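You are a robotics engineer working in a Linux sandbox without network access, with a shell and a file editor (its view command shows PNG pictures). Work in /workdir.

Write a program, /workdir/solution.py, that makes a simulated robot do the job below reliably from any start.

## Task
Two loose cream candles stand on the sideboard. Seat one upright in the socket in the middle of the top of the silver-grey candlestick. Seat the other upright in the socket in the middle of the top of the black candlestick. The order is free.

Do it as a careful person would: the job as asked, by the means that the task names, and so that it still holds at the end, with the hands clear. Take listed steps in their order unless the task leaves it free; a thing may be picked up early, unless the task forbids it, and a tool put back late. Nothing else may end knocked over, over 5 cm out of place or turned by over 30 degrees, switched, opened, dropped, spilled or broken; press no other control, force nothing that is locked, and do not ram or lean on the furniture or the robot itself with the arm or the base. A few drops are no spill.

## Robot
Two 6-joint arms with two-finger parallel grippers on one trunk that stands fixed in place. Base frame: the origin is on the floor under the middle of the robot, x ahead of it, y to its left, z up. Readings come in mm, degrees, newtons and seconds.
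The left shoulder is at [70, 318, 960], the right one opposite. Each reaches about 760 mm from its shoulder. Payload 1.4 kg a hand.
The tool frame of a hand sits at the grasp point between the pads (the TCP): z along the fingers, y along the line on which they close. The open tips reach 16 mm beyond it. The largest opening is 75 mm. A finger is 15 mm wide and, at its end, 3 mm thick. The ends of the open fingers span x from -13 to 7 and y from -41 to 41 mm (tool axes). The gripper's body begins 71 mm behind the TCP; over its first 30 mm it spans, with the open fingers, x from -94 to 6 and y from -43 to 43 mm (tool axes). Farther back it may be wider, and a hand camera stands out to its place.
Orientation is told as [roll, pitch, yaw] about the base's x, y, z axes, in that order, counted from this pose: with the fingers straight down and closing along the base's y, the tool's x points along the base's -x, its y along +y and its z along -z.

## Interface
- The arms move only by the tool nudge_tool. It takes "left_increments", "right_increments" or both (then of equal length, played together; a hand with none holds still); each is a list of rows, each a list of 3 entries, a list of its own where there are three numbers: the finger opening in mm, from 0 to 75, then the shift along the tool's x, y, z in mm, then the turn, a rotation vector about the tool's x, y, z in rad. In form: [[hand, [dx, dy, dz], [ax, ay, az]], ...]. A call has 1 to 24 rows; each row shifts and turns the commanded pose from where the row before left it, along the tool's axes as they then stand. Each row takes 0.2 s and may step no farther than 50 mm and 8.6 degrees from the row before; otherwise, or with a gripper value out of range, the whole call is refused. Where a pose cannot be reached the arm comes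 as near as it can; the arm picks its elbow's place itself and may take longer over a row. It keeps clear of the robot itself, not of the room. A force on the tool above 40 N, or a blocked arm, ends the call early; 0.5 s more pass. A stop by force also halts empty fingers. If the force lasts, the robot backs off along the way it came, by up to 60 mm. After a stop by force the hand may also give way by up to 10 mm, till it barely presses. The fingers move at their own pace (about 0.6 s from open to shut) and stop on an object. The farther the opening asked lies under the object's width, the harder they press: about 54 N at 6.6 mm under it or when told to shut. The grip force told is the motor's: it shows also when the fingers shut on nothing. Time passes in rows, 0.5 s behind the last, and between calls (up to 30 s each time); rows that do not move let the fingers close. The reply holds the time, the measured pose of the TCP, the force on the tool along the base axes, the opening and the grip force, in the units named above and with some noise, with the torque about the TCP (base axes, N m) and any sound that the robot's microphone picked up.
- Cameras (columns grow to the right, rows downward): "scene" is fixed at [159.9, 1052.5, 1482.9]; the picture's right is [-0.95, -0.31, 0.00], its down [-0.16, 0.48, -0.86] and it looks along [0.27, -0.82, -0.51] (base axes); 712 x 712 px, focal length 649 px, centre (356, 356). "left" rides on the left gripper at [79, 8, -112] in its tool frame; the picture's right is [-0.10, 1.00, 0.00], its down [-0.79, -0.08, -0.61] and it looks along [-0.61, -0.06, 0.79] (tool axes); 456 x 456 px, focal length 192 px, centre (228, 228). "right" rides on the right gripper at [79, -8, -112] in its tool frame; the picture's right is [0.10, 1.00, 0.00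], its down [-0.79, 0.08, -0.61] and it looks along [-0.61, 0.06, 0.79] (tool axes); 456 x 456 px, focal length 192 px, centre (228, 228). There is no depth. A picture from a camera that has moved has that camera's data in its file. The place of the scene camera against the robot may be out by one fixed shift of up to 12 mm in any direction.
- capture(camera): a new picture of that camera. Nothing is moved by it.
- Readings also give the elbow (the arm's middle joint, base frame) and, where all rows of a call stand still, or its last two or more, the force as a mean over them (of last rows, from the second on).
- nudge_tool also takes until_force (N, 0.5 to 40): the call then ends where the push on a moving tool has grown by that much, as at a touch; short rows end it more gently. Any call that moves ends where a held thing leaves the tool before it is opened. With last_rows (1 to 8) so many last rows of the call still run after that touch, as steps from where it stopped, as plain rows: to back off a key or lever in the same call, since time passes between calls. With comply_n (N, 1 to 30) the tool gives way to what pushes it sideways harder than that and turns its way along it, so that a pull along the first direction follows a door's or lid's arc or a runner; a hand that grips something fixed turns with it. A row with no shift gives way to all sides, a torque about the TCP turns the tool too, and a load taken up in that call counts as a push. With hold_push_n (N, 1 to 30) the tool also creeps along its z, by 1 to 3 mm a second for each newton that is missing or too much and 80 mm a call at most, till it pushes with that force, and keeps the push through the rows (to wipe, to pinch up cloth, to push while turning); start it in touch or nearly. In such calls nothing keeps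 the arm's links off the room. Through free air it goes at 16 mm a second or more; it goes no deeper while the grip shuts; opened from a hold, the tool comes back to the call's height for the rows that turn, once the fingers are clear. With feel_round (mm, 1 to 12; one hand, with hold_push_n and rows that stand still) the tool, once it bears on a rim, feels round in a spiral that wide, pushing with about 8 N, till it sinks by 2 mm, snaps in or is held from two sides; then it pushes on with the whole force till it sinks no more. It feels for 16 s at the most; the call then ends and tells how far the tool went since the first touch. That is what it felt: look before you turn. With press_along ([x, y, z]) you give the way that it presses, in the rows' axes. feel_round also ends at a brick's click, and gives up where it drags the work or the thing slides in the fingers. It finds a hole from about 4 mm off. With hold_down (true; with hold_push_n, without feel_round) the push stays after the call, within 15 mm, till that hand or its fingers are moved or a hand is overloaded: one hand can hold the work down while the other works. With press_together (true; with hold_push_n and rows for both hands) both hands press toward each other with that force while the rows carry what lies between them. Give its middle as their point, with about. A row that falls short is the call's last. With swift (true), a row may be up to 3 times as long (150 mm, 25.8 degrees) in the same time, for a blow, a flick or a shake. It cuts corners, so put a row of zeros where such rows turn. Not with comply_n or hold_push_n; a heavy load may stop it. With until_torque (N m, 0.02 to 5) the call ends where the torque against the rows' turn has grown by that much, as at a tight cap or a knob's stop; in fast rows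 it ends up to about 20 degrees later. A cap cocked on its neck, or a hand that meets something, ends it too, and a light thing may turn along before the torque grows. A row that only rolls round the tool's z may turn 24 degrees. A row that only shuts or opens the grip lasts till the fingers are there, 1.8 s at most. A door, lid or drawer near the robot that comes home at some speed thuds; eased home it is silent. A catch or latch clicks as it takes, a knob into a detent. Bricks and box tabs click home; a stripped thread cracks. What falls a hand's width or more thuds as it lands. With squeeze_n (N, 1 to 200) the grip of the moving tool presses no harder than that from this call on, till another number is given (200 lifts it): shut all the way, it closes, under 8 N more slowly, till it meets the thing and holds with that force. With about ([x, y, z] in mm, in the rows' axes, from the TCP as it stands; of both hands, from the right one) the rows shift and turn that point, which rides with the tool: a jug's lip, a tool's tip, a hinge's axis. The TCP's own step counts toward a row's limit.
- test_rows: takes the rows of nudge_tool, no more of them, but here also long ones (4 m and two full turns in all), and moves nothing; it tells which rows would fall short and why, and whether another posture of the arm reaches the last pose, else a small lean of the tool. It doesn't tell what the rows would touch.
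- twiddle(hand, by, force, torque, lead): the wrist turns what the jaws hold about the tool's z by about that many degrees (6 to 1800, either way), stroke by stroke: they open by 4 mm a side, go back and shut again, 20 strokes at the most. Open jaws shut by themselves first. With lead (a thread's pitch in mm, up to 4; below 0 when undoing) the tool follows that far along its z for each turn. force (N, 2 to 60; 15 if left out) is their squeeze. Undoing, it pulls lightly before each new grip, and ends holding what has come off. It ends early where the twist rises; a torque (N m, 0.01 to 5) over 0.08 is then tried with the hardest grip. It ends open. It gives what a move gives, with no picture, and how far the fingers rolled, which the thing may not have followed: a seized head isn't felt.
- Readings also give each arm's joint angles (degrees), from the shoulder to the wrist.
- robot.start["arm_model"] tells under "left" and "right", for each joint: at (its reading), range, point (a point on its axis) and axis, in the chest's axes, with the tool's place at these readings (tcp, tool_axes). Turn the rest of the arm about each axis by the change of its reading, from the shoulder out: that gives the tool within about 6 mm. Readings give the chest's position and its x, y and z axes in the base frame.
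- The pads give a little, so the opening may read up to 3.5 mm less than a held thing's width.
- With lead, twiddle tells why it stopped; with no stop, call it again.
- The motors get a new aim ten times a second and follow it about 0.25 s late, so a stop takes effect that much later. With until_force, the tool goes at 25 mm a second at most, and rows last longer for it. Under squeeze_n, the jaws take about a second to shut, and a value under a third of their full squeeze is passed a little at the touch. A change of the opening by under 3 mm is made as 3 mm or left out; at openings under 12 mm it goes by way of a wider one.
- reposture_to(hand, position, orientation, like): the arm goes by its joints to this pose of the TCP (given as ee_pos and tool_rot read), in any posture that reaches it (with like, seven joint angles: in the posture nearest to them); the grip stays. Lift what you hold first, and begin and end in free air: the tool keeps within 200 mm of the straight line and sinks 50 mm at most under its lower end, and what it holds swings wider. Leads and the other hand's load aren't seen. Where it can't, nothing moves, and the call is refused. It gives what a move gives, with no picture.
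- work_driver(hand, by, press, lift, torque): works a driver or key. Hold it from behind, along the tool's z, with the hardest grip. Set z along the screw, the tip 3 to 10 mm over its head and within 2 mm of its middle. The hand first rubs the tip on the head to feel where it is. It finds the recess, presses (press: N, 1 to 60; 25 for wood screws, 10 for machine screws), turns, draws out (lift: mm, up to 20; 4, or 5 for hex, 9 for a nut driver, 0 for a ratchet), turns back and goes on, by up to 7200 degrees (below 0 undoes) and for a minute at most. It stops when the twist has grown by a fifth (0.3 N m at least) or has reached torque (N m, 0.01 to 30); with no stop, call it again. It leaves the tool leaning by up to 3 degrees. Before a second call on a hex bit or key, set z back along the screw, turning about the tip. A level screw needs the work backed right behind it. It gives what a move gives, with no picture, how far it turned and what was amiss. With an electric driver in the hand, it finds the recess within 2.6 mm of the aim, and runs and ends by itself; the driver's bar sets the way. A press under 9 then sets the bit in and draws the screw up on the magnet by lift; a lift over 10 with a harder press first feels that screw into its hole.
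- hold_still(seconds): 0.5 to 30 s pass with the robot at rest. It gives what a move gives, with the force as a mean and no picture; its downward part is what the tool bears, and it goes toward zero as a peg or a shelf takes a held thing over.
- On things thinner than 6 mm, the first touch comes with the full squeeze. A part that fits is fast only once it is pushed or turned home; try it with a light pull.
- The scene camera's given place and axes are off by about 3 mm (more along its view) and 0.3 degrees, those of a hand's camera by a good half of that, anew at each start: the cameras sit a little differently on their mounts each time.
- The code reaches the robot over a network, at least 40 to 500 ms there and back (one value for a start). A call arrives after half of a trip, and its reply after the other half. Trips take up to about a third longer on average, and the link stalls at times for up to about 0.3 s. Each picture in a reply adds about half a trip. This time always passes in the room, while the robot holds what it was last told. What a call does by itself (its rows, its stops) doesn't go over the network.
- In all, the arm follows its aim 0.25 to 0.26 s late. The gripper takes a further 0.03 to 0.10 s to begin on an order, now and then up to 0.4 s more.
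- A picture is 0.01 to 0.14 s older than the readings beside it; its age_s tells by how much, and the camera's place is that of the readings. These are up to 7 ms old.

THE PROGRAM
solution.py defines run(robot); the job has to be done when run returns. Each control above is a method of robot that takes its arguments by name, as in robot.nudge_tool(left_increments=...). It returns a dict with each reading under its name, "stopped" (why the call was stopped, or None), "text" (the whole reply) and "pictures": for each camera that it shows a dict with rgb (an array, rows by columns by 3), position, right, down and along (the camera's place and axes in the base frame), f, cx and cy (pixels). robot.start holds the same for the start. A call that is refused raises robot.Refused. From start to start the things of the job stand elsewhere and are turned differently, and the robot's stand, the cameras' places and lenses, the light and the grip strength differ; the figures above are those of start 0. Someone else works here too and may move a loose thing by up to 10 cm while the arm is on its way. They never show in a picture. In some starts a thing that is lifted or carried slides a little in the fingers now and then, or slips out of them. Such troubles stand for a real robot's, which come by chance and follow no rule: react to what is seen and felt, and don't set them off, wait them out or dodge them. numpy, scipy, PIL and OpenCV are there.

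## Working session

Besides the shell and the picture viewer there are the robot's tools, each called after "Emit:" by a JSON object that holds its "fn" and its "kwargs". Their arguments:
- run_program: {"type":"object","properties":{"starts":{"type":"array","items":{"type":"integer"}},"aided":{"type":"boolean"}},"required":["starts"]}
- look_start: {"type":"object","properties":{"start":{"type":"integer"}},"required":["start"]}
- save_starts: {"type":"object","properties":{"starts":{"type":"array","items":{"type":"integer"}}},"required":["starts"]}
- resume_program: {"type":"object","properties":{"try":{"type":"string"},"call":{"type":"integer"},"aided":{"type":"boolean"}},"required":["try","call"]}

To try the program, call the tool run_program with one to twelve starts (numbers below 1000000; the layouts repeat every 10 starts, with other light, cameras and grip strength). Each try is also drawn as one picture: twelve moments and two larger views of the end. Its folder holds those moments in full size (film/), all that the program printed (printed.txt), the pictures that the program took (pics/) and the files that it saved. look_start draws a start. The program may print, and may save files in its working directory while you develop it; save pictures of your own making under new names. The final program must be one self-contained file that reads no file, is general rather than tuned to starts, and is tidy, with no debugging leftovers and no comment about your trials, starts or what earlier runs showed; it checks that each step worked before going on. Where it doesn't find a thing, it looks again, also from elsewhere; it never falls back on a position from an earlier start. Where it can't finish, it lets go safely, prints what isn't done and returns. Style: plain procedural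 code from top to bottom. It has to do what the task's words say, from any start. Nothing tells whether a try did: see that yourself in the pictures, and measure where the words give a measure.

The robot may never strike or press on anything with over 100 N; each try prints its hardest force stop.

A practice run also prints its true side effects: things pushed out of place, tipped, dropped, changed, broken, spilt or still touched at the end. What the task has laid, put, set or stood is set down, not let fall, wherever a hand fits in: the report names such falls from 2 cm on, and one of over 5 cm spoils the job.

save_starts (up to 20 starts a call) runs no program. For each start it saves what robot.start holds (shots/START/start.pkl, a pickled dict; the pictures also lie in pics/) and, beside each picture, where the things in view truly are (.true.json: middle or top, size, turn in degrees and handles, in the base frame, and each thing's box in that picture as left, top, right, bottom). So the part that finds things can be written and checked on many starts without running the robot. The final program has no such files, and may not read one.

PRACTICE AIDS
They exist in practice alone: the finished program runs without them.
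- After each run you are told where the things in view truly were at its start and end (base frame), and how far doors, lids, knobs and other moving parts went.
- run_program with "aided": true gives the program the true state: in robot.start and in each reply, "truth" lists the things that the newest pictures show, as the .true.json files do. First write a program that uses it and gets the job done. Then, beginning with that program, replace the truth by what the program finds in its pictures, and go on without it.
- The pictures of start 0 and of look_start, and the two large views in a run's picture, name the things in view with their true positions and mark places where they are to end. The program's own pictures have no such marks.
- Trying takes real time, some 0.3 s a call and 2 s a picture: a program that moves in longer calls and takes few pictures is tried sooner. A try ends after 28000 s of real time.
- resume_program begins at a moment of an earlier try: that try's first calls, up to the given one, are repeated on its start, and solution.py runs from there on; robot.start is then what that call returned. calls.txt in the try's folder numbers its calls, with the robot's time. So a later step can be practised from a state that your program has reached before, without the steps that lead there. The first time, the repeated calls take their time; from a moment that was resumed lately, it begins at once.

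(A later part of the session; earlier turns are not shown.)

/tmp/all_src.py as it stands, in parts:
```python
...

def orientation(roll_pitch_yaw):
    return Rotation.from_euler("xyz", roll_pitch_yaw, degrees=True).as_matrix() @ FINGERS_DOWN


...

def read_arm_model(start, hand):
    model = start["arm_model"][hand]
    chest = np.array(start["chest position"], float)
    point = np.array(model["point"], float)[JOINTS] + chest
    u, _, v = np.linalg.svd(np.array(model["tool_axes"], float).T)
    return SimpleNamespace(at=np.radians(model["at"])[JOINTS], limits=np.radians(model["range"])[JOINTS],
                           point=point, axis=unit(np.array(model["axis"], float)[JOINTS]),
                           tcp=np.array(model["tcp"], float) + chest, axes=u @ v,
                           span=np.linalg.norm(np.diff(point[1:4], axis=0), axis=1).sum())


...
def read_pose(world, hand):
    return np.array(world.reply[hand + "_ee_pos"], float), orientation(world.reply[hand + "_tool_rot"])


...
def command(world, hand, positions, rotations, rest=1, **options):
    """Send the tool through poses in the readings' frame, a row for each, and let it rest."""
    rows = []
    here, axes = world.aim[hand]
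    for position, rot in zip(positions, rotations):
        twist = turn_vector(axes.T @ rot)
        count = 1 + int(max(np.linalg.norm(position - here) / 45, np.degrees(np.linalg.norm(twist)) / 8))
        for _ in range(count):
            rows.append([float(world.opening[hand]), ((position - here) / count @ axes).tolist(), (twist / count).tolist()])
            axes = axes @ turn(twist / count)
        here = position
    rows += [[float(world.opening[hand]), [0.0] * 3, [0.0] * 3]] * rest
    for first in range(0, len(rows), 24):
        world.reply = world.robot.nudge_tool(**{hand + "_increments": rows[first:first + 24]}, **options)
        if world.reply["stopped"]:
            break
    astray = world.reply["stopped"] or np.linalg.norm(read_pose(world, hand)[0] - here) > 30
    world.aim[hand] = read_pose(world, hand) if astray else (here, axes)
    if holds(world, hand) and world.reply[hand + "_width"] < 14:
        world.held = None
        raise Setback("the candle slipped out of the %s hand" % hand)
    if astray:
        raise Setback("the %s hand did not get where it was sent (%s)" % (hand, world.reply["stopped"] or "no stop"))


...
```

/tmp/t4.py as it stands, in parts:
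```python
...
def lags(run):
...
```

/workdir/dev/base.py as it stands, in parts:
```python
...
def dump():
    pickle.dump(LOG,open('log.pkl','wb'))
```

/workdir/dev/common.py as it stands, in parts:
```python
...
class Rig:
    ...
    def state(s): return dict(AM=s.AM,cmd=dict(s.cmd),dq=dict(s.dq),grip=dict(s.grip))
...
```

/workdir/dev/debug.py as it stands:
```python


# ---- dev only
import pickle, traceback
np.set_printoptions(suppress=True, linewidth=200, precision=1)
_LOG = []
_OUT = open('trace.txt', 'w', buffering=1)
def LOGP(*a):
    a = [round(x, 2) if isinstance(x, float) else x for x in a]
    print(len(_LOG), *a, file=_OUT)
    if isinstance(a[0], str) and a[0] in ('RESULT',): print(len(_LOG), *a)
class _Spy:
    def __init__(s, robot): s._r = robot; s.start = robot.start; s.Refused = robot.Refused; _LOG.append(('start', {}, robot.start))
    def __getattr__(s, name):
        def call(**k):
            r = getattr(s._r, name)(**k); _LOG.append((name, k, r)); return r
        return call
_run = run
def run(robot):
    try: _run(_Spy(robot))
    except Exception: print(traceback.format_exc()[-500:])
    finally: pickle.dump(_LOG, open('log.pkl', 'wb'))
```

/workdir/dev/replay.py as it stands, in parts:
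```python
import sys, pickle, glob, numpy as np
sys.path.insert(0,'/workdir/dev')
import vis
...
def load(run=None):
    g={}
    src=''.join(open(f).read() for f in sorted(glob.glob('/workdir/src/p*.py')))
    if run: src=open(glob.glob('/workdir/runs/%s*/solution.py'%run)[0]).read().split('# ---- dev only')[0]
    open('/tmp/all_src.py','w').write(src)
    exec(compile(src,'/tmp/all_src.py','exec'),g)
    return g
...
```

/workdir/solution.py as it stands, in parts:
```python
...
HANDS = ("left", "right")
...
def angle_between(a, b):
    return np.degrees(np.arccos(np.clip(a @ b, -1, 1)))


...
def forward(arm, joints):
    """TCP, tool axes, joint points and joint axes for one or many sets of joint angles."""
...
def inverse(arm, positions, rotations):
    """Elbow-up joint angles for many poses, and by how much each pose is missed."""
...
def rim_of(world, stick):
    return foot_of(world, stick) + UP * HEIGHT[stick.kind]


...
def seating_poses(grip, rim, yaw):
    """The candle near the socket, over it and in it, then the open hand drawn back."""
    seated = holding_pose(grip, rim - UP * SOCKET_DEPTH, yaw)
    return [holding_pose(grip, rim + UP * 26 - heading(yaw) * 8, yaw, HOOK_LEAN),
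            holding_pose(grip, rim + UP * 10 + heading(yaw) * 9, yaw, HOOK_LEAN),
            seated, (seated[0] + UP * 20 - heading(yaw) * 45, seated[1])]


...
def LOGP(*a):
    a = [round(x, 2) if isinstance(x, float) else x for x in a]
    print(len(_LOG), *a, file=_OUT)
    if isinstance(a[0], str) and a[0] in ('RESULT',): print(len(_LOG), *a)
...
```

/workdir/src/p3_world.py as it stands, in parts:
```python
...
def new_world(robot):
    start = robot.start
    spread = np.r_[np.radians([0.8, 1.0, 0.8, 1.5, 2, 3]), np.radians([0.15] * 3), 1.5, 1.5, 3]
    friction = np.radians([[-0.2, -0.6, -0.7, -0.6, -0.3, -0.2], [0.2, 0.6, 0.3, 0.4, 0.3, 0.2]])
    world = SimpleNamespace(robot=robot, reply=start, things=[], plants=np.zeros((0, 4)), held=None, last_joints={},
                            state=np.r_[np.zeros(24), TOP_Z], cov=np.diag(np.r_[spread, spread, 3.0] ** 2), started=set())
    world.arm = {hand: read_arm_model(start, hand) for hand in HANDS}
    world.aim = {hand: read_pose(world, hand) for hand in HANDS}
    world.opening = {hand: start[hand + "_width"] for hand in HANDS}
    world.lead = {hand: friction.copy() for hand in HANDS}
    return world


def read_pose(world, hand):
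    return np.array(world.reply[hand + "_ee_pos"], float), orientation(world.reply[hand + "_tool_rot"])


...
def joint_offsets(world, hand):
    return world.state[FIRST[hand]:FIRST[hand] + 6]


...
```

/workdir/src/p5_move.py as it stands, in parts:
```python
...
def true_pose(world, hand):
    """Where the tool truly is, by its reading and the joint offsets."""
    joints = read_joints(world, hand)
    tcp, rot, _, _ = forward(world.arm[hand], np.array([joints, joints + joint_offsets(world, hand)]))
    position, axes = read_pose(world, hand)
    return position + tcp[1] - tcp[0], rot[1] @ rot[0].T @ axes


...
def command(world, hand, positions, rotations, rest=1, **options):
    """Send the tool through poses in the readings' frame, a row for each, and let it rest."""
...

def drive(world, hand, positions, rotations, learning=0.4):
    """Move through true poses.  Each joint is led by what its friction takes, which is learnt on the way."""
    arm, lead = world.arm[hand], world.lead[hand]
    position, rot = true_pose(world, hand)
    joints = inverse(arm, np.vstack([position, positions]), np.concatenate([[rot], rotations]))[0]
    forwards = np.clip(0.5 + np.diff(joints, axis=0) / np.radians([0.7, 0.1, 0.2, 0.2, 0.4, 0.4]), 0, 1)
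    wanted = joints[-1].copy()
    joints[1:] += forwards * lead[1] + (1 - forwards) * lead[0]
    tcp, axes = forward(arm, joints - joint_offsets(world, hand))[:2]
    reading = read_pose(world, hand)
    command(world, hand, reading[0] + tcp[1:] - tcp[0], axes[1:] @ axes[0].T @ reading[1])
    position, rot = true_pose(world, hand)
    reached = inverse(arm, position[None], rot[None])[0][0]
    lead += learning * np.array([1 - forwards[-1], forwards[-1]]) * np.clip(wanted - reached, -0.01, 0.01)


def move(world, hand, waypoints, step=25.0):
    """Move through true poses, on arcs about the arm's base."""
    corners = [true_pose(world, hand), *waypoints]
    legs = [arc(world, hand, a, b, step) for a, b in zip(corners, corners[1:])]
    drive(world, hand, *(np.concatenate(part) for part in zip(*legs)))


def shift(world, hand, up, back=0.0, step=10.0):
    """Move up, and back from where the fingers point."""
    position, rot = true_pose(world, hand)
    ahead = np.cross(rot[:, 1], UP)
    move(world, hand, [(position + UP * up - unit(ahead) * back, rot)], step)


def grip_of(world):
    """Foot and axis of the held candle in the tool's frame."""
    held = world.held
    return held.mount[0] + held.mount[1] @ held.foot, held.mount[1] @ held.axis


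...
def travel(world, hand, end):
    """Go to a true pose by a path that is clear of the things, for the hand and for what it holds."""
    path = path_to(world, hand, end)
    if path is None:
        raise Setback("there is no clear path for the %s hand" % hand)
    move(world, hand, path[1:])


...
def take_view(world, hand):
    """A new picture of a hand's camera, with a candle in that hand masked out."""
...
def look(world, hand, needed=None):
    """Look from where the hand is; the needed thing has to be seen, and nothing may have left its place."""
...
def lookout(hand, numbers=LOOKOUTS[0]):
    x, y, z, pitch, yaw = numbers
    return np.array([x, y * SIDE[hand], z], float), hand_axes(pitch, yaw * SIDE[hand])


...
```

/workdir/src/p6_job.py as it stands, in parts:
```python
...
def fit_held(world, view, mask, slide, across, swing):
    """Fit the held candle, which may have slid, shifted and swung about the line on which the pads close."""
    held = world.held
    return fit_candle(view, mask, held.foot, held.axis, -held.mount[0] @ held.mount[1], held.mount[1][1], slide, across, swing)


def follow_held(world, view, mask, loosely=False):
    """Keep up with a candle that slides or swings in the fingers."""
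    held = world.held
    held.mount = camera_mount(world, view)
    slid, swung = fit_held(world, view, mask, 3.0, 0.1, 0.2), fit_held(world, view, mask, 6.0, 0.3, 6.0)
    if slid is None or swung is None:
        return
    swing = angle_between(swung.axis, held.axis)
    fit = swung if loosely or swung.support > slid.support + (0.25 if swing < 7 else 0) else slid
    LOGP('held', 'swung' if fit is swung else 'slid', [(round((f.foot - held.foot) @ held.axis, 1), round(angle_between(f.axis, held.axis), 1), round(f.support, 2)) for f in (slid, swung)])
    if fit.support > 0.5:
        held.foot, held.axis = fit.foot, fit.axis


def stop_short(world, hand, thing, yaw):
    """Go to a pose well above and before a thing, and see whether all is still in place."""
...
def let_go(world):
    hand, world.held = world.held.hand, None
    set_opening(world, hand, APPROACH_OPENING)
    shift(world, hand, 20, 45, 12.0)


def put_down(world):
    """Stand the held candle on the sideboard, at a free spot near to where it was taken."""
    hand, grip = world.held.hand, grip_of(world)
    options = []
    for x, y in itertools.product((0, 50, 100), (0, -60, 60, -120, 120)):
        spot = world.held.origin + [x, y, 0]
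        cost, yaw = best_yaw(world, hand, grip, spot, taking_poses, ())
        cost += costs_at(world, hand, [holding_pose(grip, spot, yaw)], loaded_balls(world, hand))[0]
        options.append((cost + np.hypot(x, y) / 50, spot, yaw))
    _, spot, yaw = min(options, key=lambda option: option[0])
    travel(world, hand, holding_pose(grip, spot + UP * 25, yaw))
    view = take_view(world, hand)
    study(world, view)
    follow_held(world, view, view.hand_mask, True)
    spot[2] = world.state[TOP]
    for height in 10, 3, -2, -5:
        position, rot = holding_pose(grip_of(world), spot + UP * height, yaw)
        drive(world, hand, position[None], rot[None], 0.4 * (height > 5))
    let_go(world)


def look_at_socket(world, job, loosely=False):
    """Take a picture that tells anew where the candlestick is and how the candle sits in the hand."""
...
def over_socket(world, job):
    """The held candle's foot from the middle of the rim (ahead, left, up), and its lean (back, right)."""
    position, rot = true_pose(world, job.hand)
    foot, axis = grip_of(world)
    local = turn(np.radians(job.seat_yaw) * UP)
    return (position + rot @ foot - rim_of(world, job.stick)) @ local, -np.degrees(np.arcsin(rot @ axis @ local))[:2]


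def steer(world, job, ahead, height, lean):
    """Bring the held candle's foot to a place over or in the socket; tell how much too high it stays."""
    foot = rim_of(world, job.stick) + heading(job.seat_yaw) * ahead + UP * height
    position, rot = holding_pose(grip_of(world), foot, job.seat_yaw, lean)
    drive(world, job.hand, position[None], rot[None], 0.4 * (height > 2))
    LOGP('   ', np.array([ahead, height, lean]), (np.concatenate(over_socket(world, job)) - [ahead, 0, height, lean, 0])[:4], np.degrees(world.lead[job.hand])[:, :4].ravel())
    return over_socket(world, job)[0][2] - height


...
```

```bash
cd /workdir && python3 - <<'E'
import numpy as np,glob
np.set_printoptions(precision=1,suppress=True,linewidth=200,sign=' ',floatmode='fixed')
A=np.load(sorted(glob.glob('runs/015*/exp.npy'))[0]).reshape(12,12,-1)
print('z err');print(A[:,:,11]); print('y err');print(A[:,:,10])
np.set_printoptions(precision=2)
R=A[:,:,3:]-A[:,:,3:].mean(0)
print('resid sd',R.std((0,1)))
F=R.reshape(144,-1)
print(np.corrcoef(F[:,:6].T))
for k in (1,2,3,6): print(k,[round(np.corrcoef(F[:-k,i],F[k:,i])[0,1],2) for i in range(9)])
E
```

```text
z err
[[  3.8  -0.6  -3.1  -4.5  -8.0  -8.3  -8.2  -6.2   5.2   3.9   4.5 -10.2]
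 [ -8.1  -7.8  -8.4  -8.8  -8.9  -8.4  -7.6  -3.0   4.2   4.7   3.5 -11.1]
 [ -7.9  -7.1  -7.3  -7.2  -7.0  -6.3  -6.3  -2.5   5.2   4.9   5.0  -5.1]
 [ -6.6  -6.9  -5.6  -6.1  -5.4  -6.6  -7.0  -0.4   6.5   4.9   5.7  -6.0]
 [ -7.6  -6.3  -6.0  -6.3  -6.5  -6.7  -6.9  -1.6   8.1   5.1   6.5  -9.1]
 [ -6.1  -5.2  -6.8  -5.4  -7.2  -7.3  -6.9  -0.8   5.4   5.6   6.0 -10.2]
 [ -7.5  -6.8  -5.4  -5.2  -5.4  -4.2  -5.1  -1.9   6.5   7.9   6.6  -5.2]
 [ -5.2  -4.1  -4.4  -4.0  -4.7  -4.0  -4.3   0.1   8.9   7.7   7.4  -7.1]
 [ -5.2  -4.3  -3.7  -4.1  -4.4  -4.0  -4.6  -2.3  10.5   7.6   7.9  -7.5]
 [ -4.1  -4.7  -3.4  -4.0  -6.2  -5.3  -4.8   1.3   8.2   7.7   6.6  -6.3]
 [ -3.4  -2.8  -4.0  -4.0  -4.0  -3.4  -2.9   3.1   8.7   9.9   9.7  -4.6]
 [ -4.1  -3.1  -2.7  -3.0  -3.4  -2.7  -2.7   1.0  11.7   8.8  10.0  -4.0]]
y err
[[ 1.4  1.2  0.9  0.7  0.8  0.7  0.5  0.7  1.2  0.5  0.6  0.4]
 [ 0.4  0.5  0.4  0.4  0.1  0.1  0.6  0.9  1.0  0.6  0.6  0.7]
 [ 0.2  0.5  0.2  0.4  0.6  0.4  0.7  0.6  1.2  0.9  0.4  0.5]
 [ 0.4  0.1  0.2 -0.4 -0.0  0.0  0.2  0.1  0.5  0.5  0.0  0.2]
 [ 0.1  0.3  0.2  0.4 -0.3  0.4 -0.3 -0.3  0.3 -0.3 -0.1 -0.1]
 [-0.1 -0.2  0.1 -0.0 -0.1 -0.3 -0.2  0.2  0.1 -0.5 -0.5 -0.2]
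 [-0.7 -0.8 -0.1 -0.3  0.2  0.5  0.4  0.2 -0.2  0.0  0.0  0.2]
 [-0.4 -0.1 -0.2 -0.1  0.2 -0.5 -0.2 -0.6 -0.1  0.0 -0.1 -1.2]
 [-1.2 -0.8 -0.4 -0.7 -0.8 -0.9 -0.9 -0.7 -0.4 -0.7 -0.8 -0.7]
 [-1.1 -0.7 -1.4 -1.0 -0.0 -0.7 -1.0 -0.8 -0.1 -0.3 -0.1 -0.5]
 [-0.4 -0.7 -0.2 -0.0 -0.5  0.1  0.1  0.0 -0.2 -0.2 -0.5 -0.8]
 [-0.3 -0.9 -0.8 -0.8 -0.8 -0.9 -0.7  0.0 -0.3 -0.1 -0.9 -0.4]]
resid sd [ 0.07  0.16  0.35  0.33  0.11  0.05  0.48  0.55  2.06]
[[ 1.00  0.09 -0.64  0.53  0.85 -0.09]
 [ 0.09  1.00 -0.36  0.36 -0.06  0.19]
 [-0.64 -0.36  1.00 -0.90 -0.53 -0.02]
 [ 0.53  0.36 -0.90  1.00  0.45  0.05]
 [ 0.85 -0.06 -0.53  0.45  1.00 -0.23]
 [-0.09  0.19 -0.02  0.05 -0.23  1.00]]
1 [np.float64(0.84), np.float64(0.61), np.float64(0.57), np.float64(0.31), np.float64(0.81), np.float64(0.89), np.float64(0.53), np.float64(0.8), np.float64(0.77)]
2 [np.float64(0.81), np.float64(0.26), np.float64(0.48), np.float64(0.17), np.float64(0.78), np.float64(0.82), np.float64(0.2), np.float64(0.75), np.float64(0.72)]
3 [np.float64(0.79), np.float64(0.01), np.float64(0.49), np.float64(0.29), np.float64(0.73), np.float64(0.77), np.float64(-0.06), np.float64(0.72), np.float64(0.65)]
6 [np.float64(0.73), np.float64(-0.1), np.float64(0.54), np.float64(0.29), np.float64(0.67), np.float64(0.68), np.float64(-0.04), np.float64(0.67), np.float64(0.54)]
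```

```bash
cd /workdir && cat > /tmp/t12.py <<'E'
import sys,re; sys.path.insert(0,'/workdir/dev')
from replay import *
g=load()
data=[]
for f in sorted(glob.glob('/workdir/runs/01[234]*/log.pkl')):
    log=pickle.load(open(f,'rb')); st=log[0][2]
    hs={}
    for l in open(f.replace('log.pkl','trace.txt')):
        m=re.match(r'(\d+)     \[([^\]]*)\]',l)
        if m: hs[int(m[1])-1]=float(m[2].split()[1])
    arm={h:g['read_arm_model'](st,h) for h in('left','right')}
    rd=lambda r,h:(np.array(r[h+'_ee_pos'],float),g['orientation'](r[h+'_tool_rot']))
    aim={h:rd(st,h) for h in arm}; prev=st; seq={h:[] for h in arm}
    for i,(n,k,r) in enumerate(log):
        if n!='nudge_tool': continue
        for h in aim:
            if h+'_increments' in k:
                p,R=aim[h]; P=[(p,R)]
                for o,d,t in k[h+'_increments']:
                    if np.abs(d).sum()+np.abs(t).sum()==0: continue
                    p=p+R@np.array(d); R=R@g['turn'](np.array(t)); P.append((p,R))
                aim[h]=p,R
                if len(P)<2 or np.abs(k[h+'_increments'][-1][1]).sum()>0: continue
                Q=[P[-1],P[-2] if len(P)>2 else rd(prev,h),rd(prev,h),rd(r,h)]
                q=g['inverse'](arm[h],np.array([x[0] for x in Q]),np.array([x[1] for x in Q]))[0]
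                tcp,rot,pts,ax=g['forward'](arm[h],q[3])
                J=np.c_[np.cross(ax,tcp-pts),ax].T
                last=np.degrees(q[0]-q[1]) if len(P)>2 else np.degrees(q[3]-q[2])
                seq[h].append(dict(lag=np.degrees(q[0]-q[3]),last=last,moved=np.degrees(q[3]-q[2]),J=J,h=hs.get(i),rows=len(P)-1,q=np.degrees(q[3]),reach=np.linalg.norm((tcp-pts[0])[:2]),run=f.split('/')[-2],i=i+1))
        prev=r
    data+=list(seq.values())
pickle.dump(data,open('/tmp/lags.pkl','wb'))
np.set_printoptions(precision=2)
for j in range(6):
    for lo,hi in((0,350),(350,500),(500,700)):
        S=[s for d in data for s in d if lo<s['reach']<hi and (s['h'] is None or s['h']>2)]
        out=[]
        for small in (True,False):
          for sg in(-1,1):
            v=np.array([s['lag'][j] for s in S if sg*s['last'][j]>(.15 if small else .3) and (s['rows']==1)==small])
            out.append('%5.2f±%.2f(%3d)'%(v.mean(),v.std(),len(v)) if len(v) else '               ')
        print(j,lo,*out)
E
python3 /tmp/t12.py
```

```text
0 0 -0.29±0.35( 20)  0.18±0.22( 18) -0.24±0.36(140)  0.13±0.26(193)
0 350 -0.14±0.12( 22)  0.06±0.13( 18) -0.26±0.12(  6)  0.23±0.23( 10)
0 500 -0.17±0.12( 33)  0.00±0.12( 21) -0.14±0.14(  7)  0.08±0.28(  4)
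1 0 -0.57±0.00(  1)  0.24±0.21( 54) -0.14±0.22(106)  0.23±0.18(184)
1 350 -0.63±0.15( 56)  0.41±0.15( 20) -0.56±0.20( 73)  0.48±0.27( 77)
1 500 -0.81±0.20( 77)  0.58±0.22( 39) -0.85±0.20( 64)  0.73±0.33( 67)
2 0 -0.72±0.16(  9)  0.29±0.24( 39) -0.49±0.32(196)  0.29±0.26( 77)
2 350 -0.81±0.36( 13)  0.35±0.25( 98) -0.69±0.41( 73)  0.31±0.30( 69)
2 500 -0.73±0.30( 27)  0.25±0.30(205) -0.84±0.58( 79)  0.41±0.34( 72)
3 0 -0.47±0.29( 19)  0.33±0.23( 32) -0.41±0.25(177)  0.41±0.35(136)
3 350 -0.75±0.31(109)  0.44±0.32(  3) -0.58±0.33( 85)  0.46±0.39( 70)
3 500 -0.67±0.32(215)  0.13±0.27( 12) -0.70±0.34( 78)  0.38±0.43( 64)
4 0 -0.30±0.28( 26)  0.10±0.32( 23) -0.39±0.34(147)  0.21±0.27(187)
4 350 -0.18±0.18( 27)  0.06±0.24( 28) -0.21±0.11(  2)  0.31±0.31( 10)
4 500 -0.13±0.20( 52)  0.07±0.21( 48) -0.01±0.00(  1)  0.20±0.21(  7)
5 0 -0.21±0.23( 23)  0.13±0.25( 14) -0.34±0.31(147)  0.23±0.20(188)
5 350 -0.24±0.13( 20)  0.14±0.10( 12) -0.16±0.10(  2)  0.41±0.18(  9)
5 500 -0.19±0.16( 39)  0.16±0.15( 25) -0.12±0.00(  1)  0.26±0.18(  6)
```

```bash
cd /workdir && cat > /tmp/t13.py <<'E'
import pickle,numpy as np
from scipy.optimize import minimize
np.set_printoptions(precision=2,suppress=True,linewidth=200)
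data=pickle.load(open('/tmp/lags.pkl','rb'))
W=np.array([0.7,0.1,0.2,0.2,0.4,0.4])
def report(E):
    for name,sel in (('all steer',lambda s:True),('far',lambda s:s['reach']>520),('reversal',lambda s:s['rev'])):
        e=np.array([x for s,x in E if sel(s)]); print('  ',name,len(e),np.sqrt((e**2).mean(0)),np.percentile(np.abs(e[:,2]),95).round(1))
for d in data:
    pv=np.zeros(6)
    for s in d:
        s['dir']=np.clip(2*s['last']/W,-1,1); s['rev']=bool((s['dir']*pv<-.5)[1:4].sum()>=2); pv=s['dir']
        s['Ji']=np.degrees(np.linalg.inv(s['J']))
def old():
    E=[]
    for d in data:
        lead=np.array([[-0.2,-0.6,-0.7,-0.6,-0.3,-0.2],[0.2,0.6,0.3,0.4,0.3,0.2]])
        for s in d:
            f=(s['dir']+1)/2; e=s['lag']-(f*lead[1]+(1-f)*lead[0])
            if s['h'] is not None and s['h']<=2: continue
            if s['h'] is not None: E.append((s,(s['J']@np.radians(e))[:3]))
            lead+=.4*np.array([1-f,f])*np.clip(e,-.57,.57)
    return E
report(old())
def kf(p):
    wp,wr,qp,qr,wj,qt,fs,qf=np.exp(p[:8]); E=[]
    for d in data:
        x=np.r_[-.05,-.05,-.22,-.12,-.05,0, .15,.62,.52,.5,.15,.2]; P=np.diag(np.r_[[.15]*6,fs*x[6:]]**2)
        for s in d:
            Ji=s['Ji']; cart=lambda a,b:Ji@np.diag([a*a]*3+[np.radians(b)**2]*3)@Ji.T
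            P[:6,:6]+=cart(qp,qr)+np.diag(qt**2*np.abs(s['moved']))
            P[6:,6:]+=np.diag(qf**2*np.abs(s['moved']))
            if s['h'] is not None and s['h']<=2: continue
            load=np.ones(6); load[1]=(s['reach']/500)**p[8]
            H=np.c_[np.eye(6),np.diag(s['dir']*load)]
            e=s['lag']-H@x
            if s['h'] is not None: E.append((s,(s['J']@np.radians(e))[:3]))
            R=cart(wp,wr)*(1+p[9]**2*(s['rows']>1))+np.diag(wj**2+p[10]**2*(1-np.abs(s['dir'])))
            K=P@H.T@np.linalg.inv(H@P@H.T+R); x=x+K@e; P=P-K@H@P
    return E
p=np.r_[np.log([.7,.05,.25,.02,.06,.02,.2,.005]),1.3,1,.3]
report(kf(p))
cost=lambda p:np.mean([np.sqrt(.5+(e**2).sum()) for s,e in kf(p)])
r=minimize(cost,p,method='Powell',options=dict(maxfev=260,xtol=.1)); print(np.exp(r.x[:8]).round(3).tolist(),r.x[8:]); report(kf(r.x))
E
time python3 /tmp/t13.py
```

```text
   all steer 340 [0.95 0.84 3.33] 6.7
   far 170 [1.02 0.9  4.19] 9.2
   reversal 67 [1.06 0.95 2.75] 5.5
   all steer 340 [0.92 0.96 3.32] 6.8
   far 170 [1.03 1.01 4.16] 8.5
   reversal 67 [1.04 1.3  3.48] 5.8
[0.0, 0.288, 0.197, 0.003, 0.172, 0.023, 0.307, 0.005] [   0.74 2405.06    0.  ]
   all steer 340 [0.9  0.84 3.16] 6.5
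   far 170 [0.98 0.91 3.95] 8.8
   reversal 67 [0.98 1.03 2.86] 5.2
real	0m16.714s
user	0m16.827s
sys	0m0.040s
```

```bash
cd /workdir && python3 - <<'E'
s=open('/tmp/t13.py').read()
s=s.replace("s['dir']=np.clip(2*s['last']/W,-1,1);","s['mv']=np.abs(s['last'])>.12; s['dir']=np.sign(s['last'])*s['mv']; s['dir'][[0,4,5]]=np.clip(2*s['last']/W,-1,1)[[0,4,5]]; s['mv'][[0,4,5]]=True;")
s=s.replace("np.radians(e))","np.radians(e*s['mv']))")
s=s.replace("lead+=.4*np.array([1-f,f])*np.clip(e,-.57,.57)","lead+=.4*np.array([1-f,f])*np.clip(e,-.57,.57)*s['mv']")
s=s.replace("np.diag(wj**2+p[10]**2*(1-np.abs(s['dir'])))","np.diag(wj**2+100*~s['mv'])")
s=s.replace("r=minimize(cost,p,method='Powell',options=dict(maxfev=260,xtol=.1))","r=minimize(lambda x:cost(x)+.002*((x-p)**2).sum(),p,method='Powell',options=dict(maxfev=600,xtol=.1))")
open('/tmp/t13.py','w').write(s)
E
time python3 /tmp/t13.py
```

```text
   all steer 340 [0.66 0.81 2.02] 4.2
   far 170 [0.66 0.84 2.37] 4.9
   reversal 53 [0.98 0.92 2.61] 5.0
   all steer 340 [0.61 0.78 1.76] 3.8
   far 170 [0.57 0.81 1.96] 4.2
   reversal 53 [0.82 1.11 2.42] 5.0
[0.76, 0.193, 0.214, 0.017, 0.069, 0.017, 0.12, 0.002] [0.99 1.25 0.3 ]
   all steer 340 [0.58 0.74 1.64] 3.5
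   far 170 [0.54 0.79 1.86] 3.9
   reversal 53 [0.77 1.01 2.3 ] 4.6
real	0m23.942s
user	0m24.063s
sys	0m0.024s
```

```bash
cd /workdir && cat > /tmp/ed.py <<'E'
def sub(path, old, new, count=1):
    s=open(path).read(); assert s.count(old)>=1,(path,old); open(path,'w').write(s.replace(old,new,count))
def cut(path, a, b, new):
    s=open(path).read(); i=s.index(a); j=s.index(b,i) if b else len(s); open(path,'w').write(s[:i]+new+s[j:])
E
python3 - <<'E'
exec(open('/tmp/ed.py').read())
p='src/p3_world.py'
sub(p,'''    friction = np.radians([[-0.2, -0.6, -0.7, -0.6, -0.3, -0.2], [0.2, 0.6, 0.3, 0.4, 0.3, 0.2]])
''','''    sag, friction = np.radians([[-0.05, -0.05, -0.22, -0.12, -0.05, 0], [0.15, 0.62, 0.52, 0.5, 0.15, 0.2]])
    lag_cov = np.diag(np.r_[np.radians([0.15] * 6), 0.18 * friction] ** 2)
''')
sub(p,"    world.lead = {hand: friction.copy() for hand in HANDS}\n","    world.lag = {hand: SimpleNamespace(state=np.r_[sag, friction], cov=lag_cov.copy()) for hand in HANDS}\n")
p='src/p5_move.py'
cut(p,'def drive','def move','''def learn_lag(arm, lag, joints, way, miss):
    """Correct a second filter, of each joint's sag and friction, by what a move through these joints missed."""
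    tcp, _, points, axes = forward(arm, joints[-1])
    by_tool = np.linalg.pinv(np.c_[np.cross(axes, tcp - points), 250 * axes].T, 1e-3)
    scatter = by_tool @ by_tool.T
    travelled = np.abs(joints[-1] - joints[0])
    lag.cov[:6, :6] += 0.04 * scatter + np.diag(np.radians(0.017 ** 2) * travelled)
    idle = np.abs(joints[-1] - joints[-2]) < np.radians([0, 0.12, 0.12, 0.12, 0, 0])
    noise = (0.6 if len(joints) == 2 else 1.5) * scatter + np.diag(np.radians(0.07) ** 2 + idle)
    slope = np.c_[np.eye(6), np.diag(way)]
    gain = lag.cov @ slope.T @ np.linalg.inv(slope @ lag.cov @ slope.T + noise)
    lag.state += gain @ np.clip(miss, -0.03, 0.03)
    lag.cov -= gain @ slope @ lag.cov


def drive(world, hand, positions, rotations, in_free_air=True):
    """Move through true poses, leading each joint by what its sag and its friction take."""
    arm, lag = world.arm[hand], world.lag[hand]
    position, rot = true_pose(world, hand)
    joints = inverse(arm, np.vstack([position, positions]), np.concatenate([[rot], rotations]))[0]
    ways = np.clip(np.diff(joints, axis=0) / np.radians([0.35, 0.05, 0.1, 0.1, 0.2, 0.2]), -1, 1)
    ways[:, 1] *= np.linalg.norm((positions - arm.point[0])[:, :2], axis=1) / 500
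    leads = np.vstack([np.zeros(6), lag.state[:6] + ways * lag.state[6:]])
    tcp, axes = forward(arm, joints + leads - joint_offsets(world, hand))[:2]
    reading = read_pose(world, hand)
    command(world, hand, reading[0] + tcp[1:] - tcp[0], axes[1:] @ axes[0].T @ reading[1])
    if in_free_air:
        position, rot = true_pose(world, hand)
        learn_lag(arm, lag, joints, ways[-1], joints[-1] - inverse(arm, position[None], rot[None])[0][0])


''')
p='src/p6_job.py'
sub(p,"rot[None], 0.4 * (height > 5))","rot[None], height > 5)")
sub(p,"rot[None], 0.4 * (height > 2))","rot[None], height > 2)")
sub(p,", np.degrees(world.lead[job.hand])[:, :4].ravel())",")")
sub(p,"fit_held(world, view, mask, 3.0, 0.1, 0.2)","fit_held(world, view, mask, 6.0, 0.1, 0.2)")
sub(p,"[(round((f.foot - held.foot) @ held.axis, 1), round(angle_between(f.axis, held.axis), 1), round(f.support, 2)) for f in (slid, swung)]","np.array([((f.foot - held.foot) @ held.axis, angle_between(f.axis, held.axis), 100 * f.support) for f in (slid, swung)]).ravel()")
E
cat > dev/e9.py <<'E'
OLD=[(-1.5,-3.5,10),(-1,-4.7,7.5),(-.5,-6.5,5),(0,-9,2.5),(0,-12,0),(0,-15.5,0)]
NEW=[(-3.5,-5.5,11.5),(-3,-7,9),(-2,-9,6),(-1,-11.5,3),(0,-14,0),(0,-17,0)]
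STRAT={
 'B':(15,[(6,6,15),(5,3,15),(4,.5,15),(2,-.5,15),(0,-1.5,15),(-2,-2.5,14),(-2,-3,12)]+OLD),
 'P':(15,[(6,6,15),(5,3,15),(4,1,15,2),(1.5,0,15),(-1.5,-1,15),(-4,-2,15),(-4,-4,13.5)]+NEW),
 'M':(21,[(7,7,24),(6,5,22.3),(5,3,20.8),(4,1.5,19.4),(2,.7,18.1),(-.5,0,16.8),(-3,-1,15.5),(-4,-3.5,13.7)]+NEW),
 'F':(20,[(6,6,20),(5,3,20),(4,1.3,20,2),(1.5,.6,20),(-1.5,-.3,20),(-4,-1.3,20),(-4,-3,17),(-4,-4,14)]+NEW),
}
def attempt(world,job,name):
    lean0,path=STRAT[name]
    for ahead,height in (8,23),(8,16),(7,10):
        steer(world,job,ahead,height,lean0)
        if height==10: look_at_socket(world,job)
    for a,h,l,*rep in path:
        e=steer(world,job,a,h,l)
        low=0
        for _ in range(rep[0] if rep else 0):
            if e<1: break
            low+=e*.5; e=steer(world,job,a,h-low,l)-low
        if e>9 and h<0: break
    return -over_socket(world,job)[0][2]
def seat_candle(world,job):
    hand,stick=job.hand,job.stick
    stop_short(world,hand,stick,job.seat_yaw)
    travel(world,hand,seating_poses(grip_of(world),rim_of(world,stick),job.seat_yaw)[0])
    look_at_socket(world,job)
    order=list(STRAT)*2; k=int(world.robot.start['left_ee_pos'][0]*10)%len(STRAT); order=order[k:]+order[:k]
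    res=''
    for n,name in enumerate(order*2):
        LOGP('TRY',name)
        depth=attempt(world,job,name)
        if n<len(order): LOGP('RES',name,stick.kind,depth>8,over_socket(world,job)[0]); res+=name+'-+'[int(depth>8)]
        if n>=len(order)-1 and depth>10: break
        if depth<=8: take_view(world,hand)
        shift(world,hand,18+depth,step=6.)
    print(stick.kind,res)
    stick.filled=1
    let_go(world)
    look(world,hand)
    travel(world,hand,lookout(hand))
E
sh dev/mk2.sh dev/e9.py; cat >> solution.py <<'E'
E
```

```text
(no output)
```

Emit:
{"fn": "run_program", "kwargs": {"starts": [78,88,98,87,85,82], "aided": true}}

```text
start 78: the program ran to its end; ended at 377 s after 354 calls; force stops 0; side effects: none; picture: runs/016_start78/film.png
truly, at the start (base frame, mm): candle middle [360.0, 42.0, 917.0], turned 174.0 degrees; candlestick middle [706.0, 200.0, 948.0], turned 62.0 degrees; candle middle [453.0, -223.0, 917.0], turned 27.0 degrees; candlestick middle [535.0, -106.0, 973.0], turned 95.0 degrees; potted orchid middle [561.0, -468.0, 1053.0], turned -90.0 degrees; sideboard top drawer middle [513.0, -250.0, 651.0], slid to 0.0 (shut 0.0, open 300.0); candlestick middle [520.0, -650.0, 938.0], turned -90.0 degrees; candle middle [520.0, -650.0, 1017.0], turned -90.0 degrees
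truly, at the end (base frame, mm): candle middle [704.0, 200.0, 1038.0], turned -163.0 degrees; candlestick middle [705.0, 200.0, 948.0], turned 62.0 degrees; candle middle [535.0, -106.0, 1088.0], turned 40.0 degrees; candlestick middle [535.0, -106.0, 973.0], turned 95.0 degrees; potted orchid middle [561.0, -468.0, 1053.0], turned -90.0 degrees; candle middle [520.0, -650.0, 1017.0], turned -90.0 degrees
truly, parts that move: sideboard top drawer slides from 0 (shut) to 300 (open) mm: 0 at the start, 0 to 0 on the way, 0 at the end
silver B-P-M+F+B+P+M+F+
black B+P+M+F+B+P+M+F+

start 88: the program ran to its end; ended at 389 s after 371 calls; force stops 0; side effects: none; picture: runs/016_start88/film.png
truly, at the start (base frame, mm): candle middle [360.0, 42.0, 917.0], turned 174.0 degrees; candlestick middle [706.0, 200.0, 948.0], turned 62.0 degrees; candle middle [453.0, -223.0, 917.0], turned 27.0 degrees; candlestick middle [535.0, -106.0, 973.0], turned 95.0 degrees; potted orchid middle [561.0, -468.0, 1053.0], turned -90.0 degrees; sideboard top drawer middle [513.0, -250.0, 651.0], slid to 0.0 (shut 0.0, open 300.0)
truly, at the end (base frame, mm): candle middle [704.0, 202.0, 1038.0], turned -165.0 degrees; candlestick middle [704.0, 201.0, 948.0], turned 62.0 degrees; candle middle [535.0, -106.0, 1088.0], turned 42.0 degrees; candlestick middle [535.0, -106.0, 973.0], turned 95.0 degrees; potted orchid middle [561.0, -468.0, 1053.0], turned -90.0 degrees
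truly, parts that move: sideboard top drawer slides from 0 (shut) to 300 (open) mm: 0 at the start, 0 to 0 on the way, 0 at the end
silver F+B-P+M+F+B+P+M-
black F+B+P+M+F+B+P+M+

start 98: the program ran to its end; ended at 354 s after 343 calls; force stops 0; side effects: none; picture: runs/016_start98/film.png
truly, at the start (base frame, mm): candle middle [360.0, 42.0, 917.0], turned 174.0 degrees; candlestick middle [706.0, 200.0, 948.0], turned 62.0 degrees; candle middle [453.0, -223.0, 917.0], turned 27.0 degrees; candlestick middle [535.0, -106.0, 973.0], turned 95.0 degrees; potted orchid middle [561.0, -468.0, 1053.0], turned -90.0 degrees; sideboard top drawer middle [513.0, -250.0, 651.0], slid to 0.0 (shut 0.0, open 300.0)
truly, at the end (base frame, mm): candle middle [705.0, 200.0, 1038.0], turned -158.0 degrees; candlestick middle [704.0, 201.0, 948.0], turned 62.0 degrees; candle middle [535.0, -106.0, 1088.0], turned 43.0 degrees; candlestick middle [535.0, -106.0, 973.0], turned 95.0 degrees; potted orchid middle [561.0, -468.0, 1053.0], turned -90.0 degrees
truly, parts that move: sideboard top drawer slides from 0 (shut) to 300 (open) mm: 0 at the start, 0 to 0 on the way, 0 at the end
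silver P-M-F-B+P+M-F-B+
black P+M+F+B+P+M+F+B+

start 87: the program ran to its end; ended at 758 s after 582 calls; force stops 1, the hardest at 40 N; side effects: none; picture: runs/016_start87/film.png
truly, at the start (base frame, mm): candle middle [619.0, 291.0, 917.0], turned -53.0 degrees; candlestick middle [664.0, 382.0, 948.0], turned -39.0 degrees; candle middle [549.0, 28.0, 917.0], turned 89.0 degrees; candlestick middle [635.0, -39.0, 973.0], turned -72.0 degrees; potted orchid middle [611.0, -333.0, 1053.0], turned -90.0 degrees; sideboard top drawer middle [563.0, -300.0, 651.0], slid to 0.0 (shut 0.0, open 300.0)
truly, at the end (base frame, mm): candle middle [662.0, 382.0, 1038.0], turned -47.0 degrees; candlestick middle [663.0, 382.0, 948.0], turned -39.0 degrees; candle middle [632.0, -38.0, 1088.0], turned 91.0 degrees; candlestick middle [632.0, -38.0, 973.0], turned -68.0 degrees; potted orchid middle [611.0, -333.0, 1053.0], turned -90.0 degrees
truly, parts that move: sideboard top drawer slides from 0 (shut) to 300 (open) mm: 0 at the start, 0 to 0 on the way, 0 at the end
Setback: the candle is not where it was
silver B+P+M+F+B+P+M+F+
Setback: the candle is not seen between the fingers
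Setback: the right hand did not get where it was sent (no stop)
Setback: the right hand did not get where it was sent (no stop)
Setback: the right hand did not get where it was sent (no stop)
Setback: the right hand did not get where it was sent (stopped in row 6 (right hand): the arm was blocked; the commanded pose is now the measured one)
Setback: the right hand did not get where it was sent (no stop)
Setback: the right hand did not get where it was sent (stopped in row 5 (right hand): the force on the tool passed its limit at 40 N (the readings are from after the stop); the commanded pose is now the measured one)
black B+P+M+F+B+P+M+F+

start 85: the program ran to its end; ended at 454 s after 357 calls; force stops 0; side effects: none; picture: runs/016_start85/film.png
truly, at the start (base frame, mm): candle middle [414.0, 108.0, 917.0], turned -14.0 degrees; candlestick middle [617.0, 29.0, 948.0], turned 177.0 degrees; candle middle [355.0, -163.0, 917.0], turned 145.0 degrees; candlestick middle [536.0, -126.0, 973.0], turned -124.0 degrees; potted orchid middle [511.0, -514.0, 1053.0], turned -90.0 degrees; candle middle [470.0, -700.0, 1017.0], turned -90.0 degrees; candlestick middle [470.0, -700.0, 938.0], turned -90.0 degrees; round ornament middle [500.0, 650.0, 965.0], turned -90.0 degrees
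truly, at the end (base frame, mm): candle middle [617.0, 29.0, 1038.0], turned -7.0 degrees; candlestick middle [616.0, 30.0, 948.0], turned 178.0 degrees; candle middle [537.0, -126.0, 1088.0], turned 136.0 degrees; candlestick middle [536.0, -126.0, 973.0], turned -124.0 degrees; potted orchid middle [511.0, -514.0, 1053.0], turned -90.0 degrees
truly, parts that move: sideboard top drawer slides from 0 (shut) to 300 (open) mm: 0 at the start, 0 to 0 on the way, 0 at the end
silver M+F+B+P+M+F+B+P+
black M+F+B+P+M+F+B+P+

start 82: the program ran to its end; ended at 404 s after 353 calls; force stops 0; side effects: none; picture: runs/016_start82/film.png
truly, at the start (base frame, mm): candle middle [443.0, 335.0, 917.0], turned 113.0 degrees; candlestick middle [552.0, 185.0, 948.0], turned -166.0 degrees; candle middle [458.0, 177.0, 917.0], turned -99.0 degrees; candlestick middle [455.0, 79.0, 973.0], turned 100.0 degrees; potted orchid middle [561.0, -295.0, 1053.0], turned -90.0 degrees; sideboard top drawer middle [513.0, -200.0, 651.0], slid to 0.0 (shut 0.0, open 300.0); round ornament middle [550.0, 750.0, 965.0], turned -90.0 degrees; candlestick middle [520.0, -600.0, 938.0], turned -90.0 degrees; candle middle [520.0, -600.0, 1017.0], turned -90.0 degrees
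truly, at the end (base frame, mm): candle middle [553.0, 185.0, 1038.0], turned 100.0 degrees; candlestick middle [552.0, 185.0, 948.0], turned -165.0 degrees; candle middle [455.0, 79.0, 1088.0], turned -108.0 degrees; candlestick middle [455.0, 79.0, 973.0], turned 100.0 degrees; potted orchid middle [561.0, -295.0, 1053.0], turned -90.0 degrees; candle middle [520.0, -600.0, 1017.0], turned -90.0 degrees
truly, parts that move: sideboard top drawer slides from 0 (shut) to 300 (open) mm: 0 at the start, 0 to 0 on the way, 0 at the end
silver B+P+M+F+B+P+M+F+
black B+P+M+F+B+P+M+F+
```

```bash
cd /workdir; ls; ls src dev runs | head -100; wc -l src/*; cat dev/mk2.sh
```

```text
dev
pics
runs
shots
solution.py
src
start0
dev:
base.py
calib.py
calib2.py
common.py
debug.py
e1.py
e2.py
e3.py
e4.py
e5.py
e6.py
e7.py
e8.py
e9.py
hand.py
hand2.py
kin.py
mk.sh
mk2.sh
prof.py
replay.py
st.py
state.py
t_bias.py
t_plan.py
t_pp.py
t_survey.py
t_truth.py
vis.py

runs:
002_start6
003_start6
004_start6
005_start6
006_start20
006_start21
006_start22
006_start23
006_start24
006_start25
006_start27
006_start28
006_start29
006_start30
006_start35
006_start37
007_start3
007_start6
008_start40
008_start41
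008_start42
008_start43
008_start44
008_start45
008_start46
008_start47
008_start48
008_start49
009_start56
010_start40
010_start41
010_start42
010_start43
010_start44
010_start45
010_start46
010_start47
011_start41
011_start42
011_start45
011_start47
011_start49
012_start41
012_start42
012_start45
012_start47
012_start50
013_start60
013_start61
013_start62
013_start63
013_start64
013_start65
013_start66
013_start67
013_start68
013_start69
014_start65
014_start67
014_start68
014_start71
014_start72
014_start73
014_start77
014_start78
015_start70
016_start78
016_start82
  122 src/p1_base.py
  212 src/p2_vision.py
  260 src/p3_world.py
  172 src/p4_plan.py
  198 src/p5_move.py
  245 src/p6_job.py
 1209 total
cd /workdir; cat src/p*.py dev/debug.py "$@" > solution.py; python3 -c "import ast;ast.parse(open('solution.py').read())"
```

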